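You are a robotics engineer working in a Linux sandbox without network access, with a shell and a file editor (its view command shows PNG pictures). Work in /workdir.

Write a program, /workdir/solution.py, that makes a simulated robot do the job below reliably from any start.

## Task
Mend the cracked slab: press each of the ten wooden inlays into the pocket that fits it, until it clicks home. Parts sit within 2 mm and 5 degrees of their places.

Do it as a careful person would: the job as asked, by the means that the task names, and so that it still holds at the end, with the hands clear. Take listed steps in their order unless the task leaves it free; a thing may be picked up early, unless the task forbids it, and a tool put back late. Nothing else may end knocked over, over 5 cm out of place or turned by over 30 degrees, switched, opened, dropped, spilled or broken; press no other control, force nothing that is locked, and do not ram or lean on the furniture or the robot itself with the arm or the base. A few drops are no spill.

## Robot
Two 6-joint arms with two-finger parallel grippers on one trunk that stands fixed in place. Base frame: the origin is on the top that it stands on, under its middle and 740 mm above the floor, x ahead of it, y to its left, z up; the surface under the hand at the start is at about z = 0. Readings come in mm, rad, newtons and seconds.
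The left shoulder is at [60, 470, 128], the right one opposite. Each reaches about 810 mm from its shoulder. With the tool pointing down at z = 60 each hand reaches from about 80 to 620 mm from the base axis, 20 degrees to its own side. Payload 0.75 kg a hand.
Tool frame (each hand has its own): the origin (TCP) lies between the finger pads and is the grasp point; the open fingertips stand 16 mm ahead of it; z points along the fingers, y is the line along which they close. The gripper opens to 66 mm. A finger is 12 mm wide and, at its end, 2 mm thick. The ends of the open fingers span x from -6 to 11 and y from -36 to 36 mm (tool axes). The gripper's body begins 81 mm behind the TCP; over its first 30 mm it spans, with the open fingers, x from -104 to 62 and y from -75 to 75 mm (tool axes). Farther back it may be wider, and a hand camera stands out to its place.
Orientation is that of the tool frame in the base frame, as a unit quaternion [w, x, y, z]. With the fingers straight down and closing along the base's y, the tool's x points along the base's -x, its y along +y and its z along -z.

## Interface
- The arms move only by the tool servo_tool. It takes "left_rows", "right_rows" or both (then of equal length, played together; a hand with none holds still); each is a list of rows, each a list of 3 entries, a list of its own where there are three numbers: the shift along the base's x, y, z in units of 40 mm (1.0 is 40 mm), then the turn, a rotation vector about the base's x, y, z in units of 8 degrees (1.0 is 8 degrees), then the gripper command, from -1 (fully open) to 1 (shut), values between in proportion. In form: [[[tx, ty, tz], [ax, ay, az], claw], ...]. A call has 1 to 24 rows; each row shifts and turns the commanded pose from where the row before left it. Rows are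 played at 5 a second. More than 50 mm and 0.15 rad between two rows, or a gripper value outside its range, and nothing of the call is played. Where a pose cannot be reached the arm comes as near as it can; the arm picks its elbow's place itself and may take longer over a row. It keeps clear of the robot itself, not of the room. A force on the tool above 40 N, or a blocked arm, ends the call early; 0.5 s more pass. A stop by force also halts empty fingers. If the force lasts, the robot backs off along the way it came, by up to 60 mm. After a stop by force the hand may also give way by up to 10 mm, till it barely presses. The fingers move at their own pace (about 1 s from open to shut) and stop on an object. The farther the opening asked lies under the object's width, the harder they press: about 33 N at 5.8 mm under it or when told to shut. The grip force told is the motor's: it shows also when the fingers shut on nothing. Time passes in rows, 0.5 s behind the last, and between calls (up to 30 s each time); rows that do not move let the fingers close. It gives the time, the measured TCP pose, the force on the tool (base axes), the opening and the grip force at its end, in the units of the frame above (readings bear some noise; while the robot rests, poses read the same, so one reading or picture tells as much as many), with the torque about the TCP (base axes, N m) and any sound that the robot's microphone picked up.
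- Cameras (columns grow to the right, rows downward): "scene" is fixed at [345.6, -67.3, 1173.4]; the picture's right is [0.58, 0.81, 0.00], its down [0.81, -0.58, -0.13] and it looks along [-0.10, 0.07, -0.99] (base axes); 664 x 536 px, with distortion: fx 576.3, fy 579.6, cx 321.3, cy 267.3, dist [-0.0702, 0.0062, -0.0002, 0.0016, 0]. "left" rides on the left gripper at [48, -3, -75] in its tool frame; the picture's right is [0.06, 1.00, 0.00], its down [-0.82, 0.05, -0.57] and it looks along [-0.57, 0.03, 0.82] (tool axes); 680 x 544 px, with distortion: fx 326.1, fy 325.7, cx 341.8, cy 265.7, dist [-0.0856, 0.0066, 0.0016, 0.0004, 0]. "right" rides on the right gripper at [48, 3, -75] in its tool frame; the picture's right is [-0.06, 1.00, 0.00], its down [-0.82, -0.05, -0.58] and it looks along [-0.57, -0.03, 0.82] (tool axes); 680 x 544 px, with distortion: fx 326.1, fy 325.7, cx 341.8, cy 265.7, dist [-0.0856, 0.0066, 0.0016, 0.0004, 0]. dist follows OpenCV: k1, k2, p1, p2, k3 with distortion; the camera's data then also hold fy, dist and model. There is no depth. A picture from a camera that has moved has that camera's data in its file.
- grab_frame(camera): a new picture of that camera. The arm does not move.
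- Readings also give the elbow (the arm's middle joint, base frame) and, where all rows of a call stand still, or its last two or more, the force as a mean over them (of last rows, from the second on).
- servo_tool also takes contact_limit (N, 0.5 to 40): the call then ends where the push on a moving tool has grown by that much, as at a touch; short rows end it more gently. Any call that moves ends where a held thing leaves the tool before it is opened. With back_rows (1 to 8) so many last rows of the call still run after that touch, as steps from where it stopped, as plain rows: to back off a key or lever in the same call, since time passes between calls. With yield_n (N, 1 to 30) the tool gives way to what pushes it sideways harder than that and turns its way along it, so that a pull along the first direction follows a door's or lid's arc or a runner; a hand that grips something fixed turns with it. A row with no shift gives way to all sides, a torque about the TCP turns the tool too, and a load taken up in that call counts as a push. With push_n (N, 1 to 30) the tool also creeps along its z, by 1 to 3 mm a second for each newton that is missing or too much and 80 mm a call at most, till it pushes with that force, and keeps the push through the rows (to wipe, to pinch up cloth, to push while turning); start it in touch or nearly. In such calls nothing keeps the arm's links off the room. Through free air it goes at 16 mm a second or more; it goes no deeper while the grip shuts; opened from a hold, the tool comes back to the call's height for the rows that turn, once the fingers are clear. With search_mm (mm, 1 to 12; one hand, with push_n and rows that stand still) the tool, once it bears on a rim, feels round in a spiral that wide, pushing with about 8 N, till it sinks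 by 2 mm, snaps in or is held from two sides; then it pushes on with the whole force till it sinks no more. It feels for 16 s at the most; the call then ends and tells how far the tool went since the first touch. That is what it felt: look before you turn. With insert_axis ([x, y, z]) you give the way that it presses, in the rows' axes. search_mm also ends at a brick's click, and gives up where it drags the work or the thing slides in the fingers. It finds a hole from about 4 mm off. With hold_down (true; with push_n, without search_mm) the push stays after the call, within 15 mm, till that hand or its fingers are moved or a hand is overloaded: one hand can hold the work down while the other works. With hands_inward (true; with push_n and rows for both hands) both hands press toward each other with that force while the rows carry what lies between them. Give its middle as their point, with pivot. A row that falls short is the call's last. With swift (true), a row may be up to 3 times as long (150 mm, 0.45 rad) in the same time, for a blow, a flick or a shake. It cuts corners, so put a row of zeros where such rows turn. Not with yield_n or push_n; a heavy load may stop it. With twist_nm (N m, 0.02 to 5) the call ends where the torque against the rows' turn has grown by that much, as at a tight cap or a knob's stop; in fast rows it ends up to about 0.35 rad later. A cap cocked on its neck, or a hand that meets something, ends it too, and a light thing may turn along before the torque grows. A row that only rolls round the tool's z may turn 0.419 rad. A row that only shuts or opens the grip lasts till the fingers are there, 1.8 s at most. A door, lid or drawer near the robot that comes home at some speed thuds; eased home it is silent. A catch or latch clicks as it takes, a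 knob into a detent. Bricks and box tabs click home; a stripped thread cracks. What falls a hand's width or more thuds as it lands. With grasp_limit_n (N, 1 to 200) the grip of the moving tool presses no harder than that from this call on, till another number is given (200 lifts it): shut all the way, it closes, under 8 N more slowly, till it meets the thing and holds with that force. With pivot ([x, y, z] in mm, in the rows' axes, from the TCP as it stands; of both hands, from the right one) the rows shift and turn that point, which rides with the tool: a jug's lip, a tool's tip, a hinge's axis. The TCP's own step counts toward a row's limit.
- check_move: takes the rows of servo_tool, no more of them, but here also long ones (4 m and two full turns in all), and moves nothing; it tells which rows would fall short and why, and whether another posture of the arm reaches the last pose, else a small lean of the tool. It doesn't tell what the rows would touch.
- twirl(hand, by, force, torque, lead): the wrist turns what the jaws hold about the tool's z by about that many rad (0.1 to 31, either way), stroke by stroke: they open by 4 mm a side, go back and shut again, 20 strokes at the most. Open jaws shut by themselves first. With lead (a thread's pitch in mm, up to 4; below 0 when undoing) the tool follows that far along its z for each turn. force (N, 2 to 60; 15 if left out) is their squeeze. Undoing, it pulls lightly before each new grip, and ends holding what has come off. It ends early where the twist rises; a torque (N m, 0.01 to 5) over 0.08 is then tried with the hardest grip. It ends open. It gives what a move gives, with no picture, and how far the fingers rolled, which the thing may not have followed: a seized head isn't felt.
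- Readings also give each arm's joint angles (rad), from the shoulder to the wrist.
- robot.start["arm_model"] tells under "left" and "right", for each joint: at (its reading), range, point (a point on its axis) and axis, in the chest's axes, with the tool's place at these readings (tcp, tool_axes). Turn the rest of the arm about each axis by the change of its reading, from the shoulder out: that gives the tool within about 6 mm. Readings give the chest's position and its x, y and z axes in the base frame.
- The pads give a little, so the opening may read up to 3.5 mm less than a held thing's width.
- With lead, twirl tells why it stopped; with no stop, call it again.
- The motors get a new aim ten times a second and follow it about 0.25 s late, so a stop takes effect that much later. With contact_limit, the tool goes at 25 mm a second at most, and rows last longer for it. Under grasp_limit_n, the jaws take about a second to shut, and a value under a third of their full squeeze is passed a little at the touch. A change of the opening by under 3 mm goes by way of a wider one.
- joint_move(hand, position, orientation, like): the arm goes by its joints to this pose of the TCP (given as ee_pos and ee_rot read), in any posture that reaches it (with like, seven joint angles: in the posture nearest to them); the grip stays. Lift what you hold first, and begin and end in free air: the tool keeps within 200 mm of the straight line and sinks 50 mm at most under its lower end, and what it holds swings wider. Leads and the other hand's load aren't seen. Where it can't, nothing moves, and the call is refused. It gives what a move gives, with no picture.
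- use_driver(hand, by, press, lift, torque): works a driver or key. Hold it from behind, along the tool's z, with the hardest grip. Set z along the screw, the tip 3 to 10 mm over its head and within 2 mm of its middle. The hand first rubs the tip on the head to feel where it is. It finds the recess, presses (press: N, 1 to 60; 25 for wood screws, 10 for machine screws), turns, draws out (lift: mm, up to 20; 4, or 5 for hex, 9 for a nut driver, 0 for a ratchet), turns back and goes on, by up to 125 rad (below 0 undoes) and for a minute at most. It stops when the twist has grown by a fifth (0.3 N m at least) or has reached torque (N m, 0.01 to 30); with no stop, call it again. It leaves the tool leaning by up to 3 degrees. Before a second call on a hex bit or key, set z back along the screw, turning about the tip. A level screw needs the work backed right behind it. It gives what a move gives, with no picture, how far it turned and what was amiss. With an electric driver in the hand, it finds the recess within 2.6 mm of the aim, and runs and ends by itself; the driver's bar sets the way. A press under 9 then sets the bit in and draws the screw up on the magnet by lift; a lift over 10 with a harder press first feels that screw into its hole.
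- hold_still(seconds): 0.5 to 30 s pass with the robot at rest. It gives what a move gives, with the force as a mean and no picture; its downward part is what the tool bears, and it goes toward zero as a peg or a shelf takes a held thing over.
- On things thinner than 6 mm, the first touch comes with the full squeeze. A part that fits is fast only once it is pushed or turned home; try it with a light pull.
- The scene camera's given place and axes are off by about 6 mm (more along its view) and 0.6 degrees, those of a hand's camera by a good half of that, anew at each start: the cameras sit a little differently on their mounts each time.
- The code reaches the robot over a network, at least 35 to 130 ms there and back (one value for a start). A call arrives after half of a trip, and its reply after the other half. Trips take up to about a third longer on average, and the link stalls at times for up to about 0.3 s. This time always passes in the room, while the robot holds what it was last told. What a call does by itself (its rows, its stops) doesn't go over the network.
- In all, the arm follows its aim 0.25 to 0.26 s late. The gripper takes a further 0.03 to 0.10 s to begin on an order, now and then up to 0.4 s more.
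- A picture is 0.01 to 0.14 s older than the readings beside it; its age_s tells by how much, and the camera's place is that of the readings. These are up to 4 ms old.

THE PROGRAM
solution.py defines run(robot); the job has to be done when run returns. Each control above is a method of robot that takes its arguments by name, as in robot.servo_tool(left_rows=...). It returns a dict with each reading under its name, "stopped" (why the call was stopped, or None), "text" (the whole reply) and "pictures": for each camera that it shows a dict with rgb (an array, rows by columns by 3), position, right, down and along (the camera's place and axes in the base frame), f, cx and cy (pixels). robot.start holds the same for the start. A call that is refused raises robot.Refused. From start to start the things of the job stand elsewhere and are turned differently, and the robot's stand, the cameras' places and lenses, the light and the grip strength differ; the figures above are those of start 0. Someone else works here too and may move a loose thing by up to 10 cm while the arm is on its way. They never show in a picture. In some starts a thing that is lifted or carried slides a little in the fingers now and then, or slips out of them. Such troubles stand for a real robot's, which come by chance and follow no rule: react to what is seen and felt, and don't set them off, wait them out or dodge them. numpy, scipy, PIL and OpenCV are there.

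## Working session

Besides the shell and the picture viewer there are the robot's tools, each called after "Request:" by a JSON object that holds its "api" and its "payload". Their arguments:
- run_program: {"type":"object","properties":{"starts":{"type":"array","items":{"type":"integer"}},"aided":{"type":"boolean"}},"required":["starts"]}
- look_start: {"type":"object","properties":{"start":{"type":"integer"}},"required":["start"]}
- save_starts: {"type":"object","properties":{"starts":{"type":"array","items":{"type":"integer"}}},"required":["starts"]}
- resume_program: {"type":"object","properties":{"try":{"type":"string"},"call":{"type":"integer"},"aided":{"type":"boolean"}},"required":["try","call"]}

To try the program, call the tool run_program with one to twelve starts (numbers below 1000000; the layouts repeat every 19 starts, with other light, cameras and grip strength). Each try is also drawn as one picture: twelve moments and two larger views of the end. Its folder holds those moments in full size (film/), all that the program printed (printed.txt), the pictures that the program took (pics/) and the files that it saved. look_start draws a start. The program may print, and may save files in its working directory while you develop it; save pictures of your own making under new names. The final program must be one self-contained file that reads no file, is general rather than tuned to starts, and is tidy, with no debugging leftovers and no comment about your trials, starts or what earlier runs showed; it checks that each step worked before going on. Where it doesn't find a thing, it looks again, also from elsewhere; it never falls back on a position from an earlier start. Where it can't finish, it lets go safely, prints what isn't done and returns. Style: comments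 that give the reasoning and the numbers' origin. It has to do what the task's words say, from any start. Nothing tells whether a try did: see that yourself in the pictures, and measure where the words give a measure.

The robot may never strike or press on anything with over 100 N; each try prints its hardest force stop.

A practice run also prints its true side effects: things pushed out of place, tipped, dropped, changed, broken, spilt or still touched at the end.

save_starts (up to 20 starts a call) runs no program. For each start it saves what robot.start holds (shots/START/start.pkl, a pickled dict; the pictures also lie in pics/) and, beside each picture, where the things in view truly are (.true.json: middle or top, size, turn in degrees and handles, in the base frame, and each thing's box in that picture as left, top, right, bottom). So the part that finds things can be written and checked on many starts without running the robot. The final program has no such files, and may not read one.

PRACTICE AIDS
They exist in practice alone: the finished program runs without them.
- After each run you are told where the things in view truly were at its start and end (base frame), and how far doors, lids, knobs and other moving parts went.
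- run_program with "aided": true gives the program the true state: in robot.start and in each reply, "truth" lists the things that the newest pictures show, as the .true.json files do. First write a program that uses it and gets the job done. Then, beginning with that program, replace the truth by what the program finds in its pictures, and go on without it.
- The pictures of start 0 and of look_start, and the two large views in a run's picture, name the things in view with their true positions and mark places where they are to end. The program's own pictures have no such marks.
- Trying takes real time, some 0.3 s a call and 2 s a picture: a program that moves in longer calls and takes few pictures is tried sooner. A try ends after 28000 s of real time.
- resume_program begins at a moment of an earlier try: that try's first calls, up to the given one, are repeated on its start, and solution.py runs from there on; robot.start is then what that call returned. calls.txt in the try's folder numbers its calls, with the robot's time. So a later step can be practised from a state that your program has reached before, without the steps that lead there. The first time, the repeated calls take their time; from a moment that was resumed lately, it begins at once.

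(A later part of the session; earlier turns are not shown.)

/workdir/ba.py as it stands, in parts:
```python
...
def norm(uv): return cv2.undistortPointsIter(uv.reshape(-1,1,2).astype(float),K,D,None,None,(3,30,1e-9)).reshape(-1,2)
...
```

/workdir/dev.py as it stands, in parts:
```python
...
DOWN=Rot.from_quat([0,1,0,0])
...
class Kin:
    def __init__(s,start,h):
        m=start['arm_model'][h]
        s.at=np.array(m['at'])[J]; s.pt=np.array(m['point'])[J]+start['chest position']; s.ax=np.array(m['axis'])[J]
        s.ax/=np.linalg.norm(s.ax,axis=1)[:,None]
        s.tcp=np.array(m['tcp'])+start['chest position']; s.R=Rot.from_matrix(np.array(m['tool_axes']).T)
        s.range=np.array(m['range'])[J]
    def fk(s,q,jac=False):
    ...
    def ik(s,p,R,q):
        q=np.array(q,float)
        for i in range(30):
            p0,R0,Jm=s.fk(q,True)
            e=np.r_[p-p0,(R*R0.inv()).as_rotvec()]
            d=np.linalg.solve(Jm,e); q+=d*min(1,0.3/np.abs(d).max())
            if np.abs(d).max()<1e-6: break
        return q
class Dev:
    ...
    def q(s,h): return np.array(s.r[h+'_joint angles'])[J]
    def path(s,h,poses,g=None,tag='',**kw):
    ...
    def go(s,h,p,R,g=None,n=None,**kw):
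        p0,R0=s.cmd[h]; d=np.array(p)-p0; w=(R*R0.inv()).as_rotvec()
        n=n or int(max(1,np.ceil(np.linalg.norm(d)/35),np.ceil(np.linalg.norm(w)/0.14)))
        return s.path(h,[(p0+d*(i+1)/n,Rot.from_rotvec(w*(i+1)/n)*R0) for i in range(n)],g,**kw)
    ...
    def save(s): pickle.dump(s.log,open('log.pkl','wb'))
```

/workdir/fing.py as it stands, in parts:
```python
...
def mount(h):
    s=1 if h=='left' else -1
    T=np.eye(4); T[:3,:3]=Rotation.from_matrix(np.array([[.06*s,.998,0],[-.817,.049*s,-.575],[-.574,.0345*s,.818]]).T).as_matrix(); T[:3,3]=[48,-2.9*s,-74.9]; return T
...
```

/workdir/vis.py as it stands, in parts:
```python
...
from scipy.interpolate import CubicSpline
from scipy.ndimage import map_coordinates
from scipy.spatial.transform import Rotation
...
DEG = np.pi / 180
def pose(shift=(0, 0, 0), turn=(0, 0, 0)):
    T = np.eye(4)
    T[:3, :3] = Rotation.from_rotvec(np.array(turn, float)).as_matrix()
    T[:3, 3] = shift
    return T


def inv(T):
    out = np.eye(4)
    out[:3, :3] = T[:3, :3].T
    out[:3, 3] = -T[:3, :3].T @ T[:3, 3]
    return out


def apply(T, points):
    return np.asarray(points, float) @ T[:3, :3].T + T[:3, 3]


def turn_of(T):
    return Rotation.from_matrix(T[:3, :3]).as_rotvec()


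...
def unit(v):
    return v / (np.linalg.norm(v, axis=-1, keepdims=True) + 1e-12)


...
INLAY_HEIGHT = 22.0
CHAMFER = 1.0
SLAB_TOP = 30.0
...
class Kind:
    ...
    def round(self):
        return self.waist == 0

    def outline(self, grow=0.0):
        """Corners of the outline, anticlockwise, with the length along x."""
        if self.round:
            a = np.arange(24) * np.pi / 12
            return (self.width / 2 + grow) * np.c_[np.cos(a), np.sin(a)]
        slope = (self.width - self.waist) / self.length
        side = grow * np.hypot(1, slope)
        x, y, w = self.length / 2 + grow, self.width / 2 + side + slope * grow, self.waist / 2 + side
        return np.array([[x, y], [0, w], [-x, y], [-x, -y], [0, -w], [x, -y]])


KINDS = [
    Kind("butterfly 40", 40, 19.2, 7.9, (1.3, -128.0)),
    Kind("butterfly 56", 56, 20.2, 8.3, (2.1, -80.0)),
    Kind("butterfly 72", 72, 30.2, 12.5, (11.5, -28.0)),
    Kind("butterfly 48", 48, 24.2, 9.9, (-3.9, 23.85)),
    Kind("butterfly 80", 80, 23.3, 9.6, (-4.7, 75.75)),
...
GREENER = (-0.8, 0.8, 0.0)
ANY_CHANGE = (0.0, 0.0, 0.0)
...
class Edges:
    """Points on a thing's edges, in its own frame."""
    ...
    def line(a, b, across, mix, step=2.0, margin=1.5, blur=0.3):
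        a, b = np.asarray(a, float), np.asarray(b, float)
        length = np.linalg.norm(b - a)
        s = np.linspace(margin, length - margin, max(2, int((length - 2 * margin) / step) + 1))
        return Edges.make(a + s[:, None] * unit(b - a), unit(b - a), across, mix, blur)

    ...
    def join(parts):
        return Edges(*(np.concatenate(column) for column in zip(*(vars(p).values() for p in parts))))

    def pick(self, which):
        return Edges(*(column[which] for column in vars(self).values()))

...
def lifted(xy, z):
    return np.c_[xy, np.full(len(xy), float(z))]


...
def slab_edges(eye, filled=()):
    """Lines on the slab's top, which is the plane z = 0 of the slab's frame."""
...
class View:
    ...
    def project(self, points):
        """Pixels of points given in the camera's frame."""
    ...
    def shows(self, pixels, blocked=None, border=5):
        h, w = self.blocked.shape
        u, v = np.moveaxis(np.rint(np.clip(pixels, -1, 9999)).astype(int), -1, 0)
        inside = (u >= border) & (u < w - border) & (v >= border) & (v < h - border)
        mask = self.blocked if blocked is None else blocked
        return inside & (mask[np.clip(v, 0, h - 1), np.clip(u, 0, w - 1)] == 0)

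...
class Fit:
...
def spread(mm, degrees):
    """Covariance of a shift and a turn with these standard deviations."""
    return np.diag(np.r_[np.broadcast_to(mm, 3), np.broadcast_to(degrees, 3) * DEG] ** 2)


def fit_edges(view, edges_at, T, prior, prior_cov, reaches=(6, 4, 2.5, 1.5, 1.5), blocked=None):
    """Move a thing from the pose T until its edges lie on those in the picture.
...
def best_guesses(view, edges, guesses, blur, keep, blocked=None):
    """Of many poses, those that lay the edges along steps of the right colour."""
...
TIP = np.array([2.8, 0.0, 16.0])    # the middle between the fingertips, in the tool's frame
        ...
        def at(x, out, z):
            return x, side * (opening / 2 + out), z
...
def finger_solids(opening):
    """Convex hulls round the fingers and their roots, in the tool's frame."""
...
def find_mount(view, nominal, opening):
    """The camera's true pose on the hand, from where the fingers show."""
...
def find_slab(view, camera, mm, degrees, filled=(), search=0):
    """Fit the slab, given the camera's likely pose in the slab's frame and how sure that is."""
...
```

View /workdir/v/a.png

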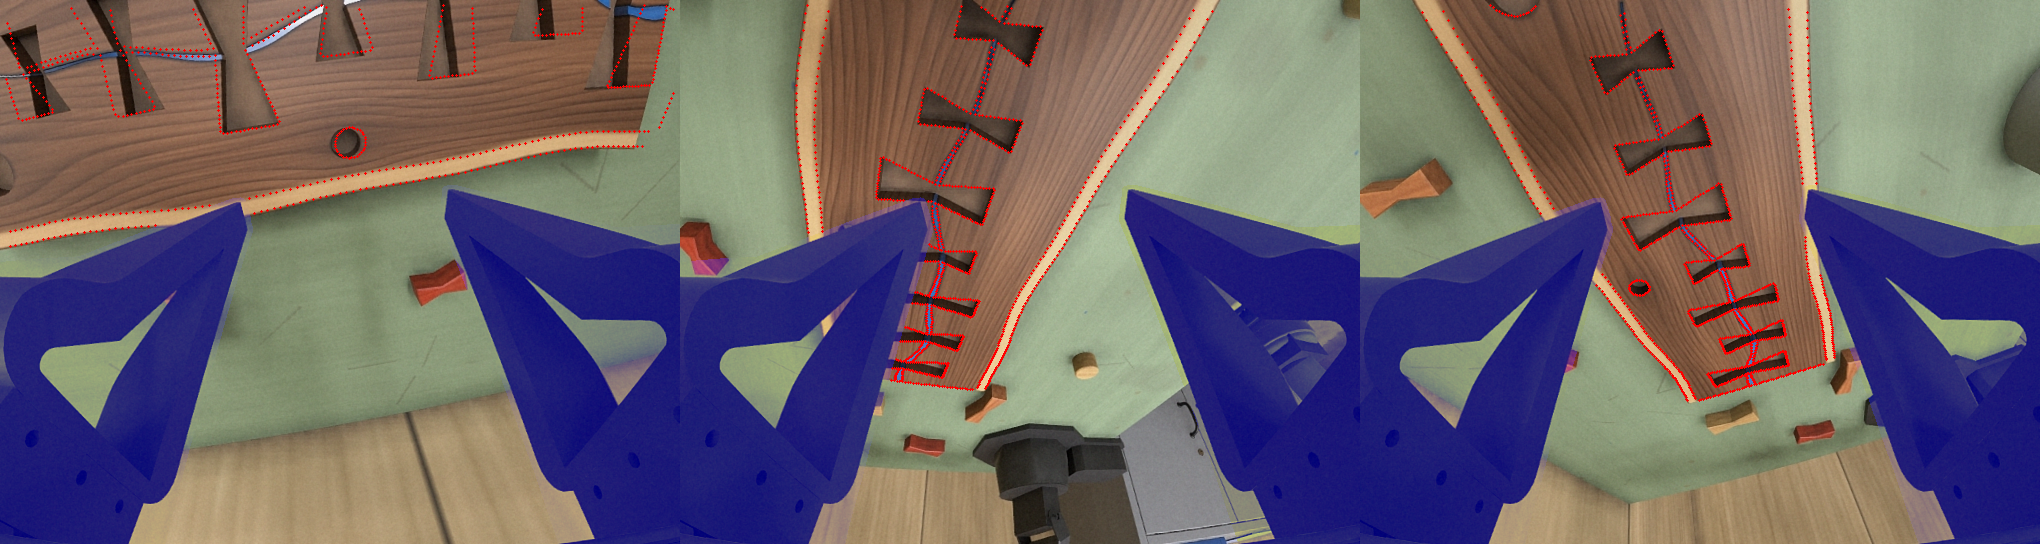

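```bash
cd /workdir; cat > cal2.py <<'EOF'
import pickle,numpy as np
from dev import Kin,J
from vis import *
from fing import mount
from scipy.optimize import least_squares
np.set_printoptions(precision=2,suppress=True,linewidth=160)
L=pickle.load(open('cal3.pkl','rb'))
st=pickle.load(open('shots/3/start.pkl','rb'))
def H(p,R): T=np.eye(4); T[:3,:3]=R.as_matrix(); T[:3,3]=p; return T
for h in ('right','left'):
    k=Kin(st,h); D=[l for i,l in enumerate(L) if l['cam']==h and i not in(13,14)]
    M=D[5]['m']
    for l in D:
        l['q']=np.array(l[h+'_joint angles'])[J]; l['F']=H(*k.fk(l['q'])); l['tool']=l['C']@inv(M); l['rd']=l['told']@inv(mount(h))
    for l in D[::3]: print(l['q'],l['tool'][:3,3]-l['rd'][:3,3],turn_of(l['tool']@inv(l['rd']))/DEG)
    for name,sig in (('joints',[3]*6+[.01]*12),('joints+tool',[3]*6+[5]*3+[.3]*3+[.01]*6),('joints+world',[3]*6+[.01]*3+[.3]*3+[5]*3+[.01]*3),('all',[3]*6+[5]*3+[1]*3+[5]*3+[3]*3)):
      def res(z):
        out=[]
        for l in D:
            T=H(*k.fk(l['q']+z[:6]*DEG))@inv(l['F'])@l['rd']@pose(z[6:9],z[9:12]*DEG); T[:3,3]+=z[12:15]; T[:3,:3]=pose(turn=z[15:18]*DEG)[:3,:3]@T[:3,:3]
            out.append(np.r_[T[:3,3]-l['tool'][:3,3],turn_of(T@inv(l['tool']))/DEG*3])
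        return np.r_[np.concatenate(out),z/sig*.4]
      s=least_squares(res,np.zeros(18)); r=s.fun[:-18].reshape(-1,6)/[1,1,1,3,3,3]; print(h,name,s.x,'rms',r.std(0),'max',np.abs(r).max(0))
EOF
python3 cal2.py; python3 -c "
import pickle
L=pickle.load(open('/workdir/cal3.pkl','rb'))
for l in L[11:15]: print(l['right_joint angles'],l['right_ee_pos'],l['told'][:3,3])"
```

```text
[0.68 0.07 1.82 0.   1.26 0.68] [-6.19  6.31  3.62] [ 6.58  2.78 -5.91]
[0.79 0.18 1.66 0.   1.3  0.79] [-7.31  5.42  3.79] [ 6.29  3.49 -5.65]
[0.9  0.33 1.46 0.   1.35 0.9 ] [-7.77  4.1   4.44] [ 5.88  4.16 -5.29]
[ 0.97  0.5   1.19 -0.    1.46  0.97] [-7.99  2.86  4.98] [ 5.68  4.59 -4.69]
[ 1.03  0.73  0.78 -0.    1.63  1.03] [-7.79  1.06  5.32] [ 5.48  5.06 -3.71]
[ 0.95  0.37  1.32  0.02  1.47 -0.43] [-7.87  3.35  5.25] [ 5.8   4.8  -4.79]
[ 0.99  0.29  1.46 -0.01  1.44 -2.5 ] [-8.42  4.32  4.28] [ 5.29  4.85 -5.06]
[ 0.97  0.37  1.33  0.02  1.47 -0.45] [-8.29  3.15  5.03] [ 5.76  4.88 -4.65]
[ 0.92  0.31  1.43 -0.01  1.42  1.6 ] [-7.87  4.64  4.33] [ 5.79  4.25 -4.96]
[ 0.93  0.27  1.49 -0.02  1.41  2.33] [-8.32  4.85  3.56] [ 5.54  4.32 -5.05]
[ 1.03  0.16  1.68 -0.32  1.14  1.14] [-10.07   0.34  -1.36] [ 5.88  4.79 -5.23]
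[ 0.98  0.46  1.22 -0.18  1.75  0.97] [-10.7    2.72  -1.41] [ 5.75  4.27 -4.31]
right joints [-2.01 -1.77  2.04  7.15 -2.1   1.62  0.01 -0.    0.   -0.02 -0.02  0.   -0.   -0.01 -0.    0.02 -0.01 -0.  ] rms [1.08 0.96 0.97 0.11 0.12 0.13] max [3.4  2.88 2.38 0.27 0.25 0.33]
right joints+tool [-2.05 -1.69  1.68  7.14 -1.7   1.55  0.55 -0.16  1.23 -0.2  -0.17  0.06 -0.   -0.01 -0.    0.02 -0.   -0.  ] rms [1.04 0.8  0.96 0.07 0.07 0.11] max [3.   2.44 2.29 0.23 0.18 0.32]
right joints+world [-2.11 -0.32 -0.72  7.14 -0.8   1.65  0.01  0.   -0.   -0.14 -0.14  0.03 -5.82 -5.87 -3.1   0.    0.    0.  ] rms [0.51 0.4  0.34 0.06 0.06 0.09] max [1.06 0.99 0.74 0.14 0.22 0.31]
right all [-1.96 -0.29 -0.92  6.5  -0.72  1.3   0.61  0.17 -1.14 -0.15 -0.16  0.29 -6.65 -5.61 -4.8   0.34  0.58 -0.35] rms [0.24 0.18 0.34 0.05 0.05 0.06] max [0.62 0.46 0.78 0.11 0.14 0.16]
[0.67 0.05 1.83 0.01 1.27 0.67] [-4.47 -3.37  2.3 ] [-2.13  0.51  5.78]
[0.79 0.18 1.67 0.01 1.3  0.79] [-4.79 -2.97  2.61] [-2.07  0.74  5.72]
[0.89 0.33 1.45 0.   1.36 0.89] [-4.93 -3.07  2.19] [-2.06  0.95  5.62]
[0.96 0.5  1.19 0.   1.46 0.96] [-5.54 -2.38  2.05] [-2.08  1.08  5.43]
[1.03 0.72 0.8  0.   1.63 1.03] [-5.56 -1.4   1.77] [-2.08  1.25  5.13]
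[0.92 0.33 1.37 0.   1.44 0.92] [-5.25 -3.04  2.45] [-2.06  1.06  5.49]
[ 0.98  0.36  1.35  0.02  1.47 -1.11] [-4.61 -2.73  2.11] [-1.64  1.26  5.54]
[ 0.98  0.3   1.43  0.01  1.45 -1.81] [-4.23 -2.73  2.22] [-1.41  1.22  5.38]
[0.94 0.37 1.33 0.01 1.45 0.22] [-5.14 -2.59  2.2 ] [-2.    1.22  5.49]
[ 0.92  0.28  1.48 -0.02  1.41  2.32] [-4.91 -4.17  2.19] [-1.72  0.71  5.51]
[ 0.92  0.29  1.44 -0.02  1.42  1.62] [-5.25 -3.37  2.22] [-2.04  0.85  5.56]
[0.79 0.42 1.28 0.24 1.68 0.8 ] [-4.14 -2.92  3.03] [-0.54  0.69  5.41]
[0.89 0.26 1.49 0.01 1.39 0.89] [-5.26 -3.25  2.54] [-2.13  1.03  5.55]
left joints [-0.15 -0.82  0.81  2.04 -0.91  5.01  0.01  0.01 -0.    0.03 -0.01 -0.   -0.    0.   -0.   -0.01 -0.01  0.  ] rms [0.58 0.89 0.75 0.16 0.11 0.05] max [2.15 3.03 1.86 0.36 0.27 0.13]
left joints+tool [-0.17 -0.64  0.52  2.01 -0.67  4.95  0.76  0.45  0.17  0.25 -0.12 -0.06 -0.    0.   -0.   -0.01 -0.01  0.  ] rms [0.44 0.65 0.66 0.08 0.1  0.05] max [1.48 2.39 1.56 0.27 0.31 0.14]
left joints+world [-0.59  0.18 -0.66  1.99 -0.4   4.55  0.01  0.   -0.    0.22 -0.07 -0.06 -5.96  1.8   0.15 -0.    0.    0.  ] rms [0.48 0.43 0.21 0.08 0.06 0.05] max [1.17 1.02 0.53 0.24 0.2  0.16]
left all [-0.51  0.16 -0.74  1.72 -0.46  3.78  0.71  0.05 -0.77  0.23 -0.08 -0.61 -6.15  1.98 -1.21 -0.03  0.33  0.33] rms [0.21 0.22 0.19 0.07 0.06 0.05] max [0.51 0.54 0.45 0.22 0.14 0.12]
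[1.058, 0.426, 0.0, 1.321, -0.002, 1.408, 1.054] [291.5, -59.9, 124.5] [243.2 -57.2 199.8]
[1.033, 0.733, 0.0, 0.784, -0.003, 1.628, 1.035] [338.8, -2.9, 127.3] [ 2.904e+02 -1.000e-01  2.022e+02]
[0.962, 1.014, 0.0, 0.291, -0.003, 1.85, 0.967] [388.0, -0.3, 114.6] [340.2   3.7 188.6]
[1.119, 0.625, 0.0, 0.988, -0.003, 1.534, 1.114] [289.1, -0.2, 124.4] [240.    1.4 200.6]
```

```bash
cd /workdir; python3 -c "
import pickle
L=[l for l in pickle.load(open('runs/004_start3/log.pkl','rb')) if l['tag']=='survey']
print([l['pic']['age_s'] for l in L])
print(L[13]['text'])
"; sed -n 50,60p runs/004_start3/calls.txt
```

```text
[0.041, 0.019, 0.021, 0.023, 0.034, 0.036, 0.038, 0.049, 0.018, 0.02, 0.021, 0.032, 0.034, 0.032, 0.031, 0.044, 0.022, 0.047, 0.049, 0.05, 0.019, 0.02, 0.031, 0.043, 0.045, 0.033, 0.035, 0.037, 0.038, 0.04]
clock: 43.8
left_ee_pos: [298.5, 400.2, 253.7]
left_ee_rot: [-0.003, 0.001, 1.0, -0.006]
left_wrist_force: [1.5, -0.5, 0.3]
left_torque: [0.03, 0.0, 0.05]
left_gripper_width: 65.9
left_grasp_force: 0.1
left_joint angles: [0.272, -0.361, 0.0, 1.852, 0.014, 1.653, 0.272]
left_elbow: [12.0, 484.1, 430.0]
right_ee_pos: [388.0, -0.3, 114.6]
right_ee_rot: [-0.002, 0.004, 1.0, -0.007]
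right_wrist_force: [-3.3, -5.2, 0.0]
right_torque: [-0.05, 0.0, -0.05]
right_gripper_width: 65.9
right_grasp_force: 0.0
right_joint angles: [0.962, 1.014, 0.0, 0.291, -0.003, 1.85, 0.967]
right_elbow: [223.9, -235.0, 235.9]
right joints allow a turn about the tool's z of: [2.094, -4.014]
chest position: [0.0, 0.1, 127.9]
chest axes: [[1.0, 0.0, 0.0], [0.0, 1.0, 0.0], [0.0, 0.0, 1.0]]
50 41.6 s grab_frame
51 42.7 s servo_tool
52 42.8 s grab_frame
53 43.8 s servo_tool
54 43.9 s grab_frame
55 45.1 s servo_tool
56 45.2 s grab_frame
57 48.2 s servo_tool
58 50.0 s servo_tool
59 50.0 s grab_frame
60 51.0 s servo_tool
```

```bash
cd /workdir; cat > solution.py <<'EOF'
import sys; sys.path.insert(0,'/workdir')
from dev import *
import io,contextlib
np.set_printoptions(precision=2,suppress=True,linewidth=160)
def run(robot):
    d=Dev(robot); rng=np.random.default_rng(0)
    h='right'; k=d.kin[h]
    P=np.array([318,-130,90.]); d.go(h,P,DOWN); q0=k.ik(*d.cmd[h],d.q(h))
    db=np.array([7,15,-15,5.5,6,6.5])/1000
    def pat(name,A,n):
        if name=='alt': return [A*(1-i/n)*(-1)**i for i in range(n)]+[0]
        if name=='two': return [A*(1-i/n)*(-1)**(i//2) for i in range(n)]+[0]
        if name=='alt_half': return [A*(1-.6*i/n)*(-1)**i for i in range(n)]+[0]
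    for name,A,n,sg in (('alt',2,12,1),('alt',2,22,1),('two',2,22,1),('alt',3,22,1),('alt',2.5,22,-1),('alt_half',3,22,1)):
        E=[]
        for t in range(7):
            p=P+rng.uniform(-2.5,2.5,3); R=Rot.from_rotvec(rng.uniform(-.01,.01,3))*DOWN; q=k.ik(p,R,q0)
            with contextlib.redirect_stdout(io.StringIO()):
                d.path(h,[k.fk(q+a*db*[1,1,sg,1,1,1]) for a in pat(name,A,n)])
            pm,Rm=pose(d.r,h); E.append(np.r_[pm-p,np.degrees((Rm*R.inv()).as_rotvec()),(d.q(h)-q)*1000])
        E=np.array(E); print(name,A,n,sg,'mean',E.mean(0),'\n    std',E.std(0),d.r['clock'])
        r=robot.hold_still(seconds=2); print('   creep',pose(r,h)[0]-pm)
EOF
```

```text
(no output)
```

Request:
{"api": "run_program", "payload": {"starts": [3], "aided": true}}

```text
start 3: the program crashed; ended at 143 s after 34 calls; force stops 0; side effects: none; picture: runs/006_start3/film.png
truly, at the start (base frame, mm): butterfly inlay middle [226.0, -440.0, 11.0], turned -122.0 degrees; butterfly inlay middle [258.0, 470.0, 11.0], turned -106.0 degrees; butterfly inlay middle [201.0, 293.0, 11.0], turned 168.0 degrees; butterfly inlay middle [425.0, -355.0, 11.0], turned 74.0 degrees; butterfly inlay middle [374.0, 328.0, 11.0], turned -83.0 degrees; butterfly inlay middle [501.0, -114.0, 11.0], turned -95.0 degrees; butterfly inlay middle [506.0, 88.0, 11.0], turned 13.0 degrees; round inlay middle [107.0, 166.0, 11.0], turned 13.0 degrees; round inlay middle [117.0, -237.0, 11.0], turned 174.0 degrees; round inlay middle [345.0, -449.0, 11.0], turned 54.0 degrees; cracked slab middle [318.0, 0.0, 15.0], turned -90.0 degrees
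truly, at the end (base frame, mm): butterfly inlay middle [226.0, -440.0, 11.0], turned -122.0 degrees; butterfly inlay middle [258.0, 470.0, 11.0], turned -106.0 degrees; butterfly inlay middle [201.0, 293.0, 11.0], turned 168.0 degrees; butterfly inlay middle [425.0, -355.0, 11.0], turned 74.0 degrees; butterfly inlay middle [374.0, 328.0, 11.0], turned -83.0 degrees; butterfly inlay middle [501.0, -114.0, 11.0], turned -95.0 degrees; butterfly inlay middle [506.0, 88.0, 11.0], turned 13.0 degrees; round inlay middle [107.0, 166.0, 11.0], turned 13.0 degrees; round inlay middle [117.0, -237.0, 11.0], turned 174.0 degrees; round inlay middle [345.0, -449.0, 11.0], turned 54.0 degrees; cracked slab middle [318.0, 0.0, 15.0], turned -90.0 degrees
 right t 1.6 at [ 317.6 -133.7   96.5] err [-0.4 -3.7  6.5] [ 0.46 -0.23 -0.  ] F [0.6, -0.1, 2.6] w 65.9 None 0.9
alt 2 12 1 mean [-2.92 -3.4  -1.89 -0.26  0.27 -0.03  0.29 -6.84 17.39  1.04 -3.79  0.57] 
    std [1.04 0.99 1.08 0.21 0.15 0.09 2.02 1.93 4.68 1.09 3.42 2.95] 23.9
   creep [ 0.  -0.1  0.1]
alt 2 22 1 mean [-2.29 -4.35 -1.32 -0.25  0.19  0.01 -2.07 -9.28 18.84  0.2  -3.78 -1.6 ] 
    std [0.82 0.82 0.79 0.2  0.15 0.1  1.16 2.93 3.07 0.97 3.49 1.61] 62.8
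   creep [-0.1 -0.1  0. ]
two 2 22 1 mean [ -2.28  -4.92  -1.44  -0.13   0.14  -0.13  -2.38 -12.35  23.88   0.35  -8.02  -0.04] 
    std [0.71 0.74 0.73 0.11 0.14 0.1  1.78 1.89 2.69 1.49 1.79 1.25] 101.6
   creep [-0.1  0.   0. ]
alt 3 22 1 mean [ -4.8   -6.04  -1.66  -0.2    0.21  -0.07  -0.3  -18.37  33.33   0.8  -10.11   1.04] 
    std [0.68 0.47 1.22 0.11 0.13 0.13 1.46 3.28 2.24 1.17 0.9  2.28] 140.4
   creep [0.3 0.3 0.3]
Traceback (most recent call last):
  File "solution.py", line 19, in run
    d.path(h,[k.fk(q+a*db*[1,1,sg,1,1,1]) for a in pat(name,A,n)])
    ~~~~~~^^^^^^^^^^^^^^^^^^^^^^^^^^^^^^^^^^^^^^^^^^^^^^^^^^^^^^^^
  File "/workdir/dev.py", line 45, in path
    s.r=r=s.robot.servo_tool(**{h+'_rows':rows},**kw)
          ~~~~~~~~~~~~~~~~~~^^^^^^^^^^^^^^^^^^^^^^^^^
Refused: row 2 steps farther than a row can; nothing moved
```

```bash
cd /workdir; cat > solution.py <<'EOF'
import sys; sys.path.insert(0,'/workdir')
from dev import *
import io,contextlib
np.set_printoptions(precision=1,suppress=True,linewidth=160)
def run(robot):
    d=Dev(robot); rng=np.random.default_rng(0)
    h='right'; k=d.kin[h]
    P=np.array([318,-130,110.]); d.go(h,P,DOWN); q0=k.ik(*d.cmd[h],d.q(h))
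    out=[]
    def go(qs):
        with contextlib.redirect_stdout(io.StringIO()): d.path(h,[k.fk(q) for q in qs])
        Jm=k.fk(d.q(h),True)[2]; tau=Jm.T@np.r_[np.array(d.r[h+'_wrist_force'])/1000,d.r[h+'_torque']]
        out.append(np.r_[(qs[-1]-q0)*1000,(d.q(h)-q0)*1000,tau,pose(d.r,h)[0]])
    sg=np.array([.5,1,-1,.5,.5,.5])
    for a in np.r_[np.arange(0,40,4),np.arange(40,-40,-4),np.arange(-40,40,4),np.arange(40,-1,-4)]: go([q0+a*sg/1000])
    for t in range(3): go([q0+3*15*(1-i/22)*(-1)**i*sg/1000 for i in range(22)]+[q0])
    for a in np.r_[np.arange(0,40,4),np.arange(40,-40,-4),np.arange(-40,1,4)]: go([q0+a*sg/1000])
    np.save('sweep.npy',out)
EOF
python3 -c "import matplotlib" 
```

```text
Traceback (most recent call last):
  File "<string>", line 1, in <module>
    import matplotlib
ModuleNotFoundError: No module named 'matplotlib'
```

Request:
{"api": "run_program", "payload": {"starts": [3], "aided": true}}

```text
start 3: the program ran to its end; ended at 96 s after 106 calls; force stops 0; side effects: none; picture: runs/007_start3/film.png
truly, at the start (base frame, mm): butterfly inlay middle [226.0, -440.0, 11.0], turned -122.0 degrees; butterfly inlay middle [258.0, 470.0, 11.0], turned -106.0 degrees; butterfly inlay middle [201.0, 293.0, 11.0], turned 168.0 degrees; butterfly inlay middle [425.0, -355.0, 11.0], turned 74.0 degrees; butterfly inlay middle [374.0, 328.0, 11.0], turned -83.0 degrees; butterfly inlay middle [501.0, -114.0, 11.0], turned -95.0 degrees; butterfly inlay middle [506.0, 88.0, 11.0], turned 13.0 degrees; round inlay middle [107.0, 166.0, 11.0], turned 13.0 degrees; round inlay middle [117.0, -237.0, 11.0], turned 174.0 degrees; round inlay middle [345.0, -449.0, 11.0], turned 54.0 degrees; cracked slab middle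 [318.0, 0.0, 15.0], turned -90.0 degrees
truly, at the end (base frame, mm): butterfly inlay middle [226.0, -440.0, 11.0], turned -122.0 degrees; butterfly inlay middle [258.0, 470.0, 11.0], turned -106.0 degrees; butterfly inlay middle [201.0, 293.0, 11.0], turned 168.0 degrees; butterfly inlay middle [425.0, -355.0, 11.0], turned 74.0 degrees; butterfly inlay middle [374.0, 328.0, 11.0], turned -83.0 degrees; butterfly inlay middle [501.0, -114.0, 11.0], turned -95.0 degrees; butterfly inlay middle [506.0, 88.0, 11.0], turned 13.0 degrees; round inlay middle [107.0, 166.0, 11.0], turned 13.0 degrees; round inlay middle [117.0, -237.0, 11.0], turned 174.0 degrees; round inlay middle [345.0, -449.0, 11.0], turned 54.0 degrees; cracked slab middle [318.0, 0.0, 15.0], turned -90.0 degrees
 right t 1.6 at [ 317.4 -133.6  116.4] err [-0.6 -3.6  6.4] [ 0.6 -0.3 -0. ] F [0.6, -0.1, 2.7] w 65.9 None 0.9
```

```bash
cd /workdir; cat > plot.py <<'EOF'
import cv2,numpy as np
def plot(series,size=(420,330),title=''):
    im=np.full((size[1],size[0],3),255,'u1'); A=np.vstack([np.c_[x,y] for x,y in series]); lo,hi=A.min(0),A.max(0)+1e-9
    cols=[(200,0,0),(0,0,220),(0,150,0),(0,140,220),(150,0,150)]
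    for (x,y),c in zip(series,cols*9):
        p=(np.c_[x,y]-lo)/(hi-lo)*[size[0]-30,-(size[1]-50)]+[15,size[1]-15]; p=p.astype(np.int32)
        cv2.polylines(im,[p],False,c,1,cv2.LINE_AA)
        for q in p: cv2.circle(im,tuple(map(int,q)),2,c,-1)
    cv2.putText(im,'%s x %.1f..%.1f y %.2f..%.2f'%(title,lo[0],hi[0],lo[1],hi[1]),(5,18),0,.5,(0,0,0),1,cv2.LINE_AA); return im
EOF
python3 -c "
from plot import *
o=np.load('runs/007_start3/sweep.npy'); a,b=o[:61],o[61:]
r1=[plot([(a[:,j],a[:,6+j]),(b[:,j],b[:,6+j])],(330,330),'q%d'%j) for j in range(6)]
r2=[plot([(a[:,j]-a[:,6+j],a[:,12+j]),(b[:,j]-b[:,6+j],b[:,12+j])],(330,330),'tau') for j in range(6)]
cv2.imwrite('v/a.png',np.vstack([np.hstack(r1),np.hstack(r2)]))
"
```

```text
(no output)
```

View /workdir/v/a.png

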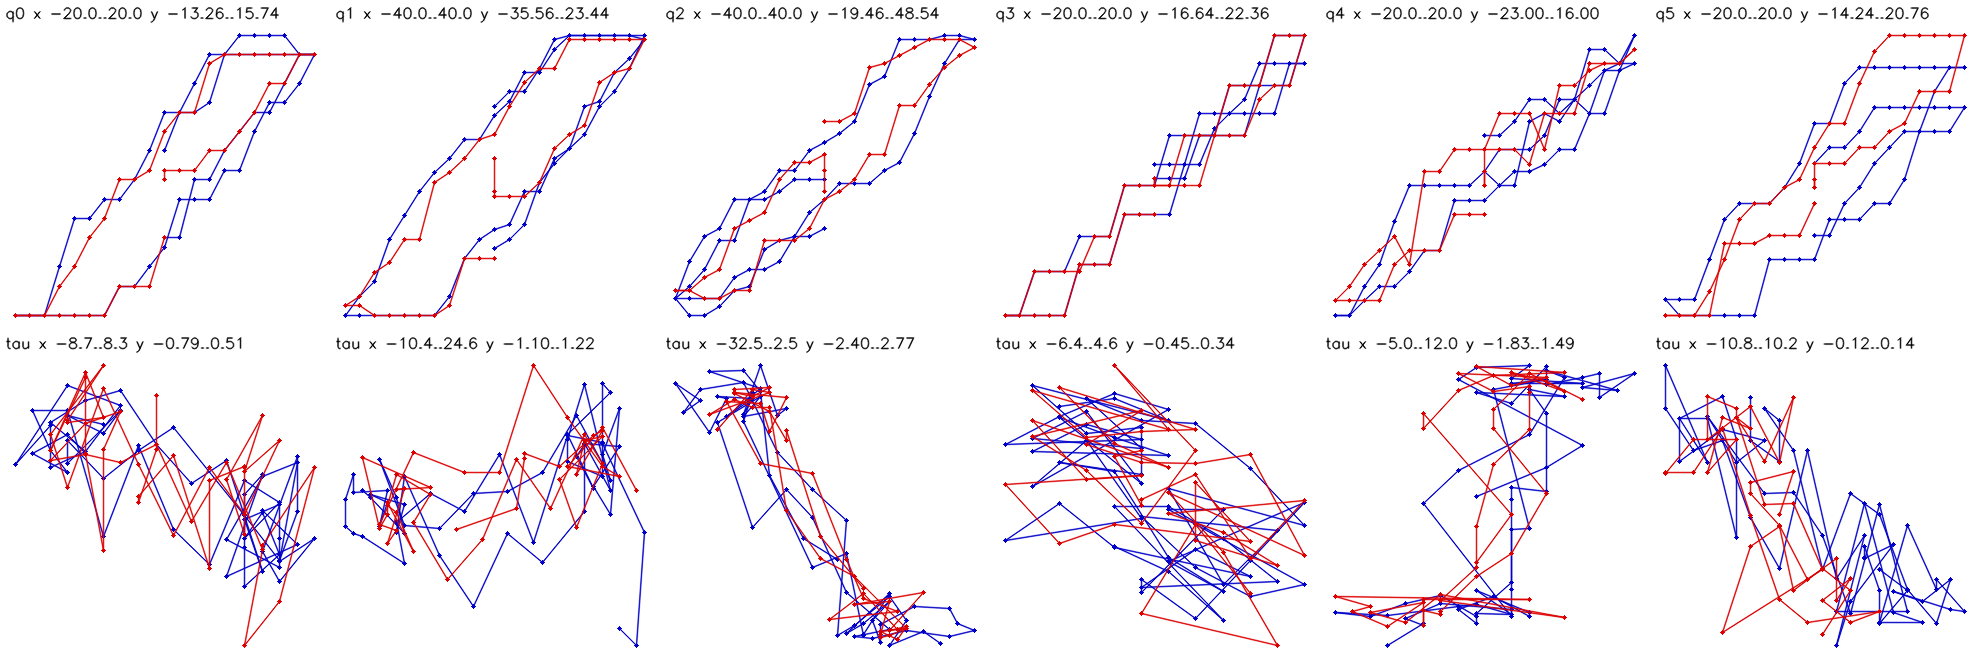

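```bash
cd /workdir; cat >> vis.py <<'EOF'


# ---------------------------------------------------------------------------
# Inlays: the frame lies in the middle of the underside, x along the length
# ---------------------------------------------------------------------------
class Shape:
    """An inlay as a prism with chamfered ends, and those of its edges that an eye sees."""

    def __init__(self, kind):
        self.kind = kind
        levels = [(-FOOT, 0), (0, FOOT), (0, INLAY_HEIGHT - CHAMFER), (-CHAMFER, INLAY_HEIGHT)]
        rings = np.array([lifted(kind.outline(grow), z) for grow, z in levels])
        ahead = np.roll(rings, -1, 1)
        n = rings.shape[1]
        up = np.tile((0, 0, 1.0), (1, n, 1))
        faces = np.concatenate([-up, unit(np.cross(ahead - rings, np.roll(rings, -1, 0) - rings))[:3], up])
        parts, sides = [], []

        def add(a, b, face, other):
            step, margin = (1.0, 0.45 * np.linalg.norm(b - a)) if np.linalg.norm(b - a) < 3 else (1.2, 1.2)
            parts.append(Edges.line(a, b, face + other, GREENER, step, margin))
            sides.append(np.tile([face, other], (len(parts[-1].at), 1, 1)))

        for i in range(n):
            for level in range(4):
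                add(rings[level, i], ahead[level, i], faces[level, i], faces[level + 1, i])
            if kind.round or rings[1, i, 0] != 0:
                add(rings[1, i], rings[2, i], faces[2, i - 1], faces[2, i])
        self.edges, self.faces = Edges.join(parts), np.concatenate(sides)
        self.is_shoulder = np.isclose(self.edges.at[:, 2], INLAY_HEIGHT - CHAMFER)
        corners = rings.reshape(-1, 3)
        self.solids = [corners] if kind.round else [corners[side * corners[:, 0] >= 0] for side in (-1, 1)]
        self.walls = [ConvexHull(solid).equations for solid in self.solids]

    def seen_from(self, eye, mix=GREENER, creases=True):
        sight = eye - self.edges.at
        facing = np.einsum("nfk,nk->nf", self.faces, sight) > 0
        border = facing[:, 0] != facing[:, 1]
        # Where a side shows below the top, the chamfer between them is one broad step.
        crease = facing.all(1) & self.is_shoulder & creases
        edges = Edges(self.edges.at + crease[:, None] * 0.3 * (np.array([0, 0, 1]) - self.faces[:, 0]),
                      self.edges.along, self.edges.across,
                      np.where(border[:, None], mix, ANY_CHANGE), np.where(border, 0.35, 1.2))
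        hidden = np.zeros(len(sight), bool)
        if not self.kind.round:    # one wing may hide the other
            for walls in self.walls:
                depth = edges.at @ walls[:, :3].T + walls[:, 3] + 0.35
                rate = sight @ walls[:, :3].T
                t = -depth / np.where(np.abs(rate) < 1e-9, 1e-9, rate)
                enter = np.where(rate < 0, t, 0).max(1)
                hidden |= np.maximum(enter, 0) < np.where(rate >= 0, t, 1).min(1)
        return edges.pick((border | crease) & ~hidden)

    def cover(self, view, T, margin=0):
        return view.cover([apply(T, solid) for solid in self.solids], margin)


SHAPES = {kind: Shape(kind) for kind in KINDS}


def fit_inlay(view, kind, prior, cov, guesses=None, mix=GREENER, blocked=None):
    """Fit an inlay near the prior pose (camera frame), from the best of some guesses."""
    def edges_at(T):
        return SHAPES[kind].seen_from(inv(T)[:3, 3], mix)

    starts = [prior]
    if guesses is not None:
        starts = best_guesses(view, edges_at(prior).pick(slice(None, None, 2)), guesses, 2.5, 3, blocked)
    return max((fit_edges(view, edges_at, T, prior, cov, (8, 5, 3, 2, 1.5), blocked) for T in starts),
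               key=lambda fit: fit.count)
EOF
sed -i 's/^from scipy.ndimage import map_coordinates/from scipy.spatial import ConvexHull/; s/^CHAMFER = 1.0/CHAMFER = 1.0\nFOOT = 1.0/; s|a = np.arange(24) \* np.pi / 12|a = np.arange(40) * np.pi / 20|' vis.py
cat > arm.py <<'EOF'
from vis import *

# ---------------------------------------------------------------------------
# One arm: its kinematics, the error of its readings, and its moves
# ---------------------------------------------------------------------------
JOINTS = [0, 1, 3, 4, 5, 6]    # the third entry of the readings is no joint
OPEN = 66.0
DOWN = pose(turn=(0, np.pi, 0))    # fingers down, closing along y
# How far a joint's aim may stray before friction lets it follow, from slow sweeps.
DEAD_BAND = np.array([6, 12, -9, 4, 5, 6]) / 1000


def pose_from(position, quaternion):
    w, x, y, z = quaternion
    return pose(position, Rotation.from_quat([x, y, z, w]).as_rotvec())


def shifted(T, shift):
    return pose(shift) @ T


def between(A, B, share):
    """The pose that far on the straight way from A to B."""
    T = pose(turn=share * turn_of(B @ inv(A))) @ A
    T[:3, 3] = A[:3, 3] + share * (B[:3, 3] - A[:3, 3])
    return T


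def gap(A, B):
    """Shift and turn, in the base's axes, that take pose B to pose A."""
    return np.r_[A[:3, 3] - B[:3, 3], turn_of(A @ inv(B))]


class Chain:
    def __init__(self, start, side):
        model = start["arm_model"][side]
        chest = pose(start["chest position"])
        self.at = np.array(model["at"])[JOINTS]
        self.range = np.array(model["range"])[JOINTS]
        self.points = apply(chest, np.array(model["point"])[JOINTS])
        self.axes = unit(np.array(model["axis"], float)[JOINTS])
        self.tool = chest @ pose(model["tcp"], Rotation.from_matrix(np.array(model["tool_axes"]).T).as_rotvec())

    def forward(self, q):
        """The tool's pose at these joint angles, and its Jacobian."""
        turns = Rotation.from_rotvec(self.axes * (q - self.at)[:, None]).as_matrix()
        T, points, axes = np.eye(4), [], []
        for R, point, axis in zip(turns, self.points, self.axes):
            points.append(apply(T, point))
            axes.append(T[:3, :3] @ axis)
            step = np.eye(4)
            step[:3, :3], step[:3, 3] = R, point - R @ point
            T = T @ step
        T = T @ self.tool
        return T, np.vstack([np.cross(axes, T[:3, 3] - np.array(points)).T, np.array(axes).T])

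    def inverse(self, goal, q):
        """Joint angles near q that reach the goal, or None."""
        q = np.array(q, float)
        for _ in range(40):
            T, J = self.forward(q)
            step = np.linalg.solve(J + 1e-9 * np.eye(6), gap(goal, T))
            q += step * min(1, 0.4 / max(np.abs(step).max(), 1e-9))
            if np.abs(step).max() < 1e-5:
                return q
        return None


class Arm:
    # The readings' error: six joint offsets, a shift and turn in the base's axes and
    # a shift and turn in the tool's. This fits the slab's pictures to 0.3 mm, 0.1 degrees.
    ERROR_SPREAD = np.r_[np.array([2, 1, 1, 3.5, 2, 3]) * DEG, [6] * 3, [0.7 * DEG] * 3, [1.5] * 3, [0.5 * DEG] * 3]

    def __init__(self, robot, side):
        self.robot, self.side = robot, side
        self.sign = 1 if side == "left" else -1
        self.chain = Chain(robot.start, side)
        self.take(robot.start)
        self.aim = self.read
        self.grip = OPEN
        self.nominal_mount = inv(self.read) @ View(robot.start["pictures"][side]).told
        self.mount = self.nominal_mount
        self.error = np.zeros(18)
        self.sightings = []

    def take(self, reply):
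        side = self.side
        self.reply = reply
        self.read = pose_from(reply[side + "_ee_pos"], reply[side + "_ee_rot"])
        self.q = np.array(reply[side + "_joint angles"])[JOINTS]
        self.opening = reply[side + "_gripper_width"]
        self.force = np.array(reply[side + "_wrist_force"])

    # -- where the tool truly is

    def corrected(self, read, q, error=None):
        e = self.error if error is None else error
        T = self.chain.forward(q + e[:6])[0] @ inv(self.chain.forward(q)[0]) @ read @ pose(e[12:15], e[15:])
        T[:3, :3] = pose(turn=e[9:12])[:3, :3] @ T[:3, :3]
        return shifted(T, e[6:9])

    @property
    def tool(self):
        return self.corrected(self.read, self.q)

    def learn(self, sighting, tool):
        """Refit the readings' error with one more true pose of the tool."""
        self.sightings.append((*sighting, tool))
        noise = np.r_[[0.4] * 3, [0.12 * DEG] * 3]

        def misses(e):
            return np.concatenate([gap(self.corrected(read, q, e), seen) / noise
                                   for read, q, seen in self.sightings])

        e = self.error
        for _ in range(3):
            r = misses(e)
            J = np.array([(misses(e + d) - r) * 1e3 for d in np.diag(self.ERROR_SPREAD) * 1e-3]).T
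            weight = np.repeat(1 / (1 + (r.reshape(-1, 6) ** 2).mean(1) / 9), 6)
            step = np.linalg.solve(J.T @ (J * weight[:, None]) + np.eye(18),
                                   -J.T @ (weight * r) - e / self.ERROR_SPREAD)
            e = e + step * self.ERROR_SPREAD
        self.error = e

    def joints_for(self, tool):
        """Joint readings at which the tool truly has this pose; None if there are none."""
        e = self.error
        T = shifted(tool, -e[6:9])
        T[:3, :3] = pose(turn=-e[9:12])[:3, :3] @ T[:3, :3]
        T = T @ inv(pose(e[12:15], e[15:]))
        out = T[:2, 3] - self.chain.points[0, :2]
        bearing = -self.sign * np.arctan2(out[1], out[0])
        seed = np.array([bearing, 0.2, 1.5, 0, 1.4, bearing])
        seed[5] += turn_of(inv(self.chain.forward(seed)[0]) @ T)[2] * self.roll_sense
        q = self.chain.inverse(T, seed)
        if q is None:
            return None
        q = q - e[:6]
        q[5] = (q[5] + np.pi) % (2 * np.pi) - np.pi
        return q

    @property
    def roll_sense(self):
        return np.sign(self.chain.axes[5] @ self.chain.tool[:3, 2])

    # -- moves

    def play(self, aims, grip=None, **options):
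        """Send the aim through these poses (in the readings' frame), a row each."""
        if grip is not None:
            self.grip = grip
        claw = float(np.clip(1 - 2 * self.grip / OPEN, -1, 1))
        for first in range(0, len(aims), 24):
            rows = []
            for aim in aims[first:first + 24]:
                step = gap(aim, self.aim)
                rows.append([(step[:3] / 40).tolist(), (step[3:] / (8 * DEG)).tolist(), claw])
                self.aim = aim
            self.take(self.robot.servo_tool(**{self.side + "_rows": rows}, **options))
            if self.reply["stopped"]:
                break
        return self.reply

    def go(self, tool, grip=None, speed=35.0, shake=False, **options):
        q = self.joints_for(tool)
        goal = self.chain.forward(q)[0]
        q0 = self.chain.inverse(self.aim, self.q)
        roll = q[5] - q0[5]
        # The wrist's roll is taken out of the straight way, so that it never passes its stop.
        unrolled = goal @ pose(turn=(0, 0, -roll * self.roll_sense))
        way = gap(unrolled, self.aim)
        n = int(max(np.linalg.norm(way[:3]) / speed, (np.linalg.norm(way[3:]) + abs(roll)) / 0.14)) + 1
        aims = [between(self.aim, unrolled, s) @ pose(turn=(0, 0, s * roll * self.roll_sense))
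                for s in np.arange(1, n + 1) / n]
        if shake:
            aims += [self.chain.forward(q + 2 * (1 - i / 14) * (-1) ** i * DEAD_BAND)[0] for i in range(14)] + [goal]
        return self.play(aims + [goal], grip, **options)

    def look(self):
        view = View(self.robot.grab_frame(camera=self.side)["pictures"][self.side])
        view.blocked = view.cover([apply(inv(self.mount), s) for s in finger_solids(self.opening)], 5)
        view.sighting = (view.told @ inv(self.nominal_mount), self.q)
        view.camera = self.corrected(*view.sighting) @ self.mount
        return view
EOF
cat > devlog.py <<'EOF'
import pickle,time,numpy as np
class Spy:
    """logs every call"""
    def __init__(s,robot,verbose=False):
        s.r=robot; s.start=robot.start; s.Refused=robot.Refused; s.log=[]; s.verbose=verbose; s.n=0
    def __getattr__(s,name):
        f=getattr(s.r,name)
        def call(**kw):
            r=f(**kw); s.n+=1
            s.log.append((name,kw,r))
            if s.verbose and name=='servo_tool':
                h='left' if 'left_rows' in kw else 'right'
                extra=[l for l in r['text'].split('\n') if not l.startswith(('left_','right_','clock','chest','left joints','right joints','truth'))]
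                print('    #%d'%s.n,r['clock'],h,len(kw[h+'_rows']),{k:v for k,v in kw.items() if 'rows' not in k},r[h+'_ee_pos'],'F',r[h+'_wrist_force'],'w',r[h+'_gripper_width'],r[h+'_grasp_force'],r['stopped'],extra)
            return r
        return call
    def save(s): pickle.dump((s.start,s.log),open('log.pkl','wb'))
def draw(v,*things,name=None,zoom=1):
    import cv2
    from vis import apply
    im=cv2.resize(v.rgb[...,::-1].astype('u1'),None,fx=zoom,fy=zoom,interpolation=cv2.INTER_CUBIC)
    for (T,e),c in zip(things,[(0,0,255),(255,255,0),(0,255,0),(255,0,255)]*3):
        px=v.project(apply(T,e.at))
        for p in px[v.shows(px)]: cv2.circle(im,(round((p[0]+.5)*zoom-.5),round((p[1]+.5)*zoom-.5)),0 if zoom<2 else 1,c,-1)
    if name: cv2.imwrite(name,im)
    return im
EOF
cat > solution.py <<'EOF'
import sys; sys.path.insert(0,'/workdir')
from arm import *
from devlog import *
from fing import mount
np.set_printoptions(precision=2,suppress=True,linewidth=160)
def hand(xyz,yaw=0,tilt=0,roll=0): return pose(xyz,(0,0,yaw*DEG))@pose(turn=(roll*DEG,tilt*DEG,0))@DOWN
def show(T): return np.r_[T[:3,3],turn_of(T)/DEG]
def run(robot):
    robot=Spy(robot,True)
    try: job(robot)
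    finally: robot.save()
def job(robot):
    L,A=Arm(robot,'left'),Arm(robot,'right'); S=pose((318,0,30))
    L.go(hand((300,400,250)))
    A.nominal_mount=mount('right')
    A.mount=inv(find_mount(View(robot.start['pictures']['right']),A.nominal_mount,66).T)
    for i,T in enumerate([hand((330,-120,150)),hand((330,-200,140),80),hand((300,-130,130),0,15,15),hand((300,-40,130),170)]):
        A.go(T); v=A.look(); f=find_slab(v,inv(S)@v.camera,10,5,search=9 if i==0 else 3); C=S@inv(f.T)
        print('slab',f.share,f.count,gap(C,v.camera)/[1,1,1,DEG,DEG,DEG]); A.learn(v.sighting,C@inv(A.mount))
    kind=KINDS[1]; I=pose((501,-114,0),(0,0,(-95+90)*DEG))
    kind=KINDS[3]; I=pose((425,-355,0),(0,0,(74-90)*DEG))
    grasp=lambda I,up: I@pose((0,0,22-8+up))@DOWN@pose(-TIP)
    A.go(shifted(A.tool,(0,0,30))); A.go(grasp(I,120))
    for up in (50,20,0):
        A.go(grasp(I,up),grip=45,shake=up<30); v=A.look(); P=inv(v.camera)@I
        G=[P@pose((x,y,0),(0,0,a*DEG)) for x in range(-9,10,2) for y in range(-9,10,2) for a in (-4,0,4)]
        f=fit_inlay(v,kind,P,spread(5,(1,1,5)),G); I2=v.camera@f.T
        print('inlay',f.share,f.count,show(I2),'tool err',gap(A.tool,grasp(I,up))/[1,1,1,DEG,DEG,DEG])
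        draw(v,(f.T,SHAPES[kind].seen_from(inv(f.T)[:3,3])),name=f'look{up}.png',zoom=2)
        I=pose((*I2[:2,3],0),(0,0,turn_of(I2)[2]))
    A.play([A.aim],grip=0); A.play([A.aim]*2)
    v=A.look(); f=fit_inlay(v,kind,f.T,spread(2,3)); print('gripped',f.share,f.count,show(inv(DOWN)@inv(A.mount@f.T)))
    A.go(grasp(I,60)); v=A.look(); f=fit_inlay(v,kind,f.T,spread(2,3)); print('held',f.share,f.count,show(inv(A.mount@f.T)@pose(TIP)@inv(DOWN)),np.sqrt(np.diag(f.cov))/[1,1,1,DEG,DEG,DEG])
    draw(v,(f.T,SHAPES[kind].seen_from(inv(f.T)[:3,3])),name=f'held.png',zoom=2)
    goal=S@pose((*kind.pocket,0))
    for up in (40,8,4):
        held=A.mount@f.T
        A.go(shifted(goal,(0,0,up))@inv(held),shake=up<30); v=A.look()
        f=fit_inlay(v,kind,f.T,spread(1,1),mix=ANY_CHANGE); vb=v.blocked.copy(); v.blocked|=SHAPES[kind].cover(v,f.T,4)
        g=find_slab(v,inv(S)@v.camera,3,1); v.blocked=vb
        print('over',f.share,f.count,g.share,g.count,'rel',show(inv(pose((*kind.pocket,0)))@inv(g.T)@f.T),'model',show(inv(goal)@v.camera@f.T),'held',show(inv(A.mount@f.T)@pose(TIP)@inv(DOWN)))
        draw(v,(f.T,SHAPES[kind].seen_from(inv(f.T)[:3,3])),(g.T,slab_edges(inv(g.T)[:3,3])),name=f'over{up}.png',zoom=2)
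    A.play([A.aim]*2,push_n=15,search_mm=4); print(A.reply['text'])
    v=A.look()
    f=fit_inlay(v,kind,f.T,spread(1,1),mix=ANY_CHANGE); vb=v.blocked.copy(); v.blocked|=SHAPES[kind].cover(v,f.T,4)
    g=find_slab(v,inv(S)@v.camera,3,1); v.blocked=vb
    print('in',f.share,f.count,g.share,g.count,'rel',show(inv(pose((*kind.pocket,0)))@inv(g.T)@f.T),'model',show(inv(goal)@v.camera@f.T))
    draw(v,(f.T,SHAPES[kind].seen_from(inv(f.T)[:3,3])),(g.T,slab_edges(inv(g.T)[:3,3])),name=f'in.png',zoom=2)
    A.play([A.aim],grip=30); A.go(shifted(A.tool,(0,0,50))); A.look()
EOF
python3 -c "
from arm import *
import pickle
class R: start=pickle.load(open('shots/3/start.pkl','rb'))
for h in ('left','right'):
  a=Arm(R,h); print(a.q,a.joints_for(a.read),a.roll_sense)
  for y in (90,170,-100): print(a.joints_for(pose((300,a.sign*100,100),(0,0,y*DEG))@DOWN))
"
```

```text
[0.888 0.209 1.211 0.    1.742 0.885] [8.87817040e-01 2.11738829e-01 1.20823261e+00 1.23066216e-05
 1.74485764e+00 8.84929603e-01] -1.0
[9.95563013e-01 3.37063077e-01 1.54398018e+00 3.46264218e-04
 1.25978447e+00 2.56531102e+00]
[ 9.95685283e-01  3.37122721e-01  1.54388827e+00 -7.51789666e-04
  1.25997053e+00 -2.32115312e+00]
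[ 9.95650550e-01  3.37316910e-01  1.54358865e+00 -6.79830724e-04
  1.26123626e+00 -7.50413901e-01]
[ 0.89   0.202  1.208 -0.003  1.751  0.885] [ 0.89004117  0.20221137  1.20781152 -0.004665    1.75102592  0.88244422] 1.0
[ 9.95238564e-01  3.36985948e-01  1.54430681e+00 -4.68078509e-04
  1.26087641e+00 -5.76239750e-01]
[ 9.95389167e-01  3.36671335e-01  1.54479257e+00 -7.43838328e-04
  1.25973054e+00 -1.97226790e+00]
[9.95158640e-01 3.36408939e-01 1.54519749e+00 3.52151807e-04
 1.25920692e+00 2.73955509e+00]
```

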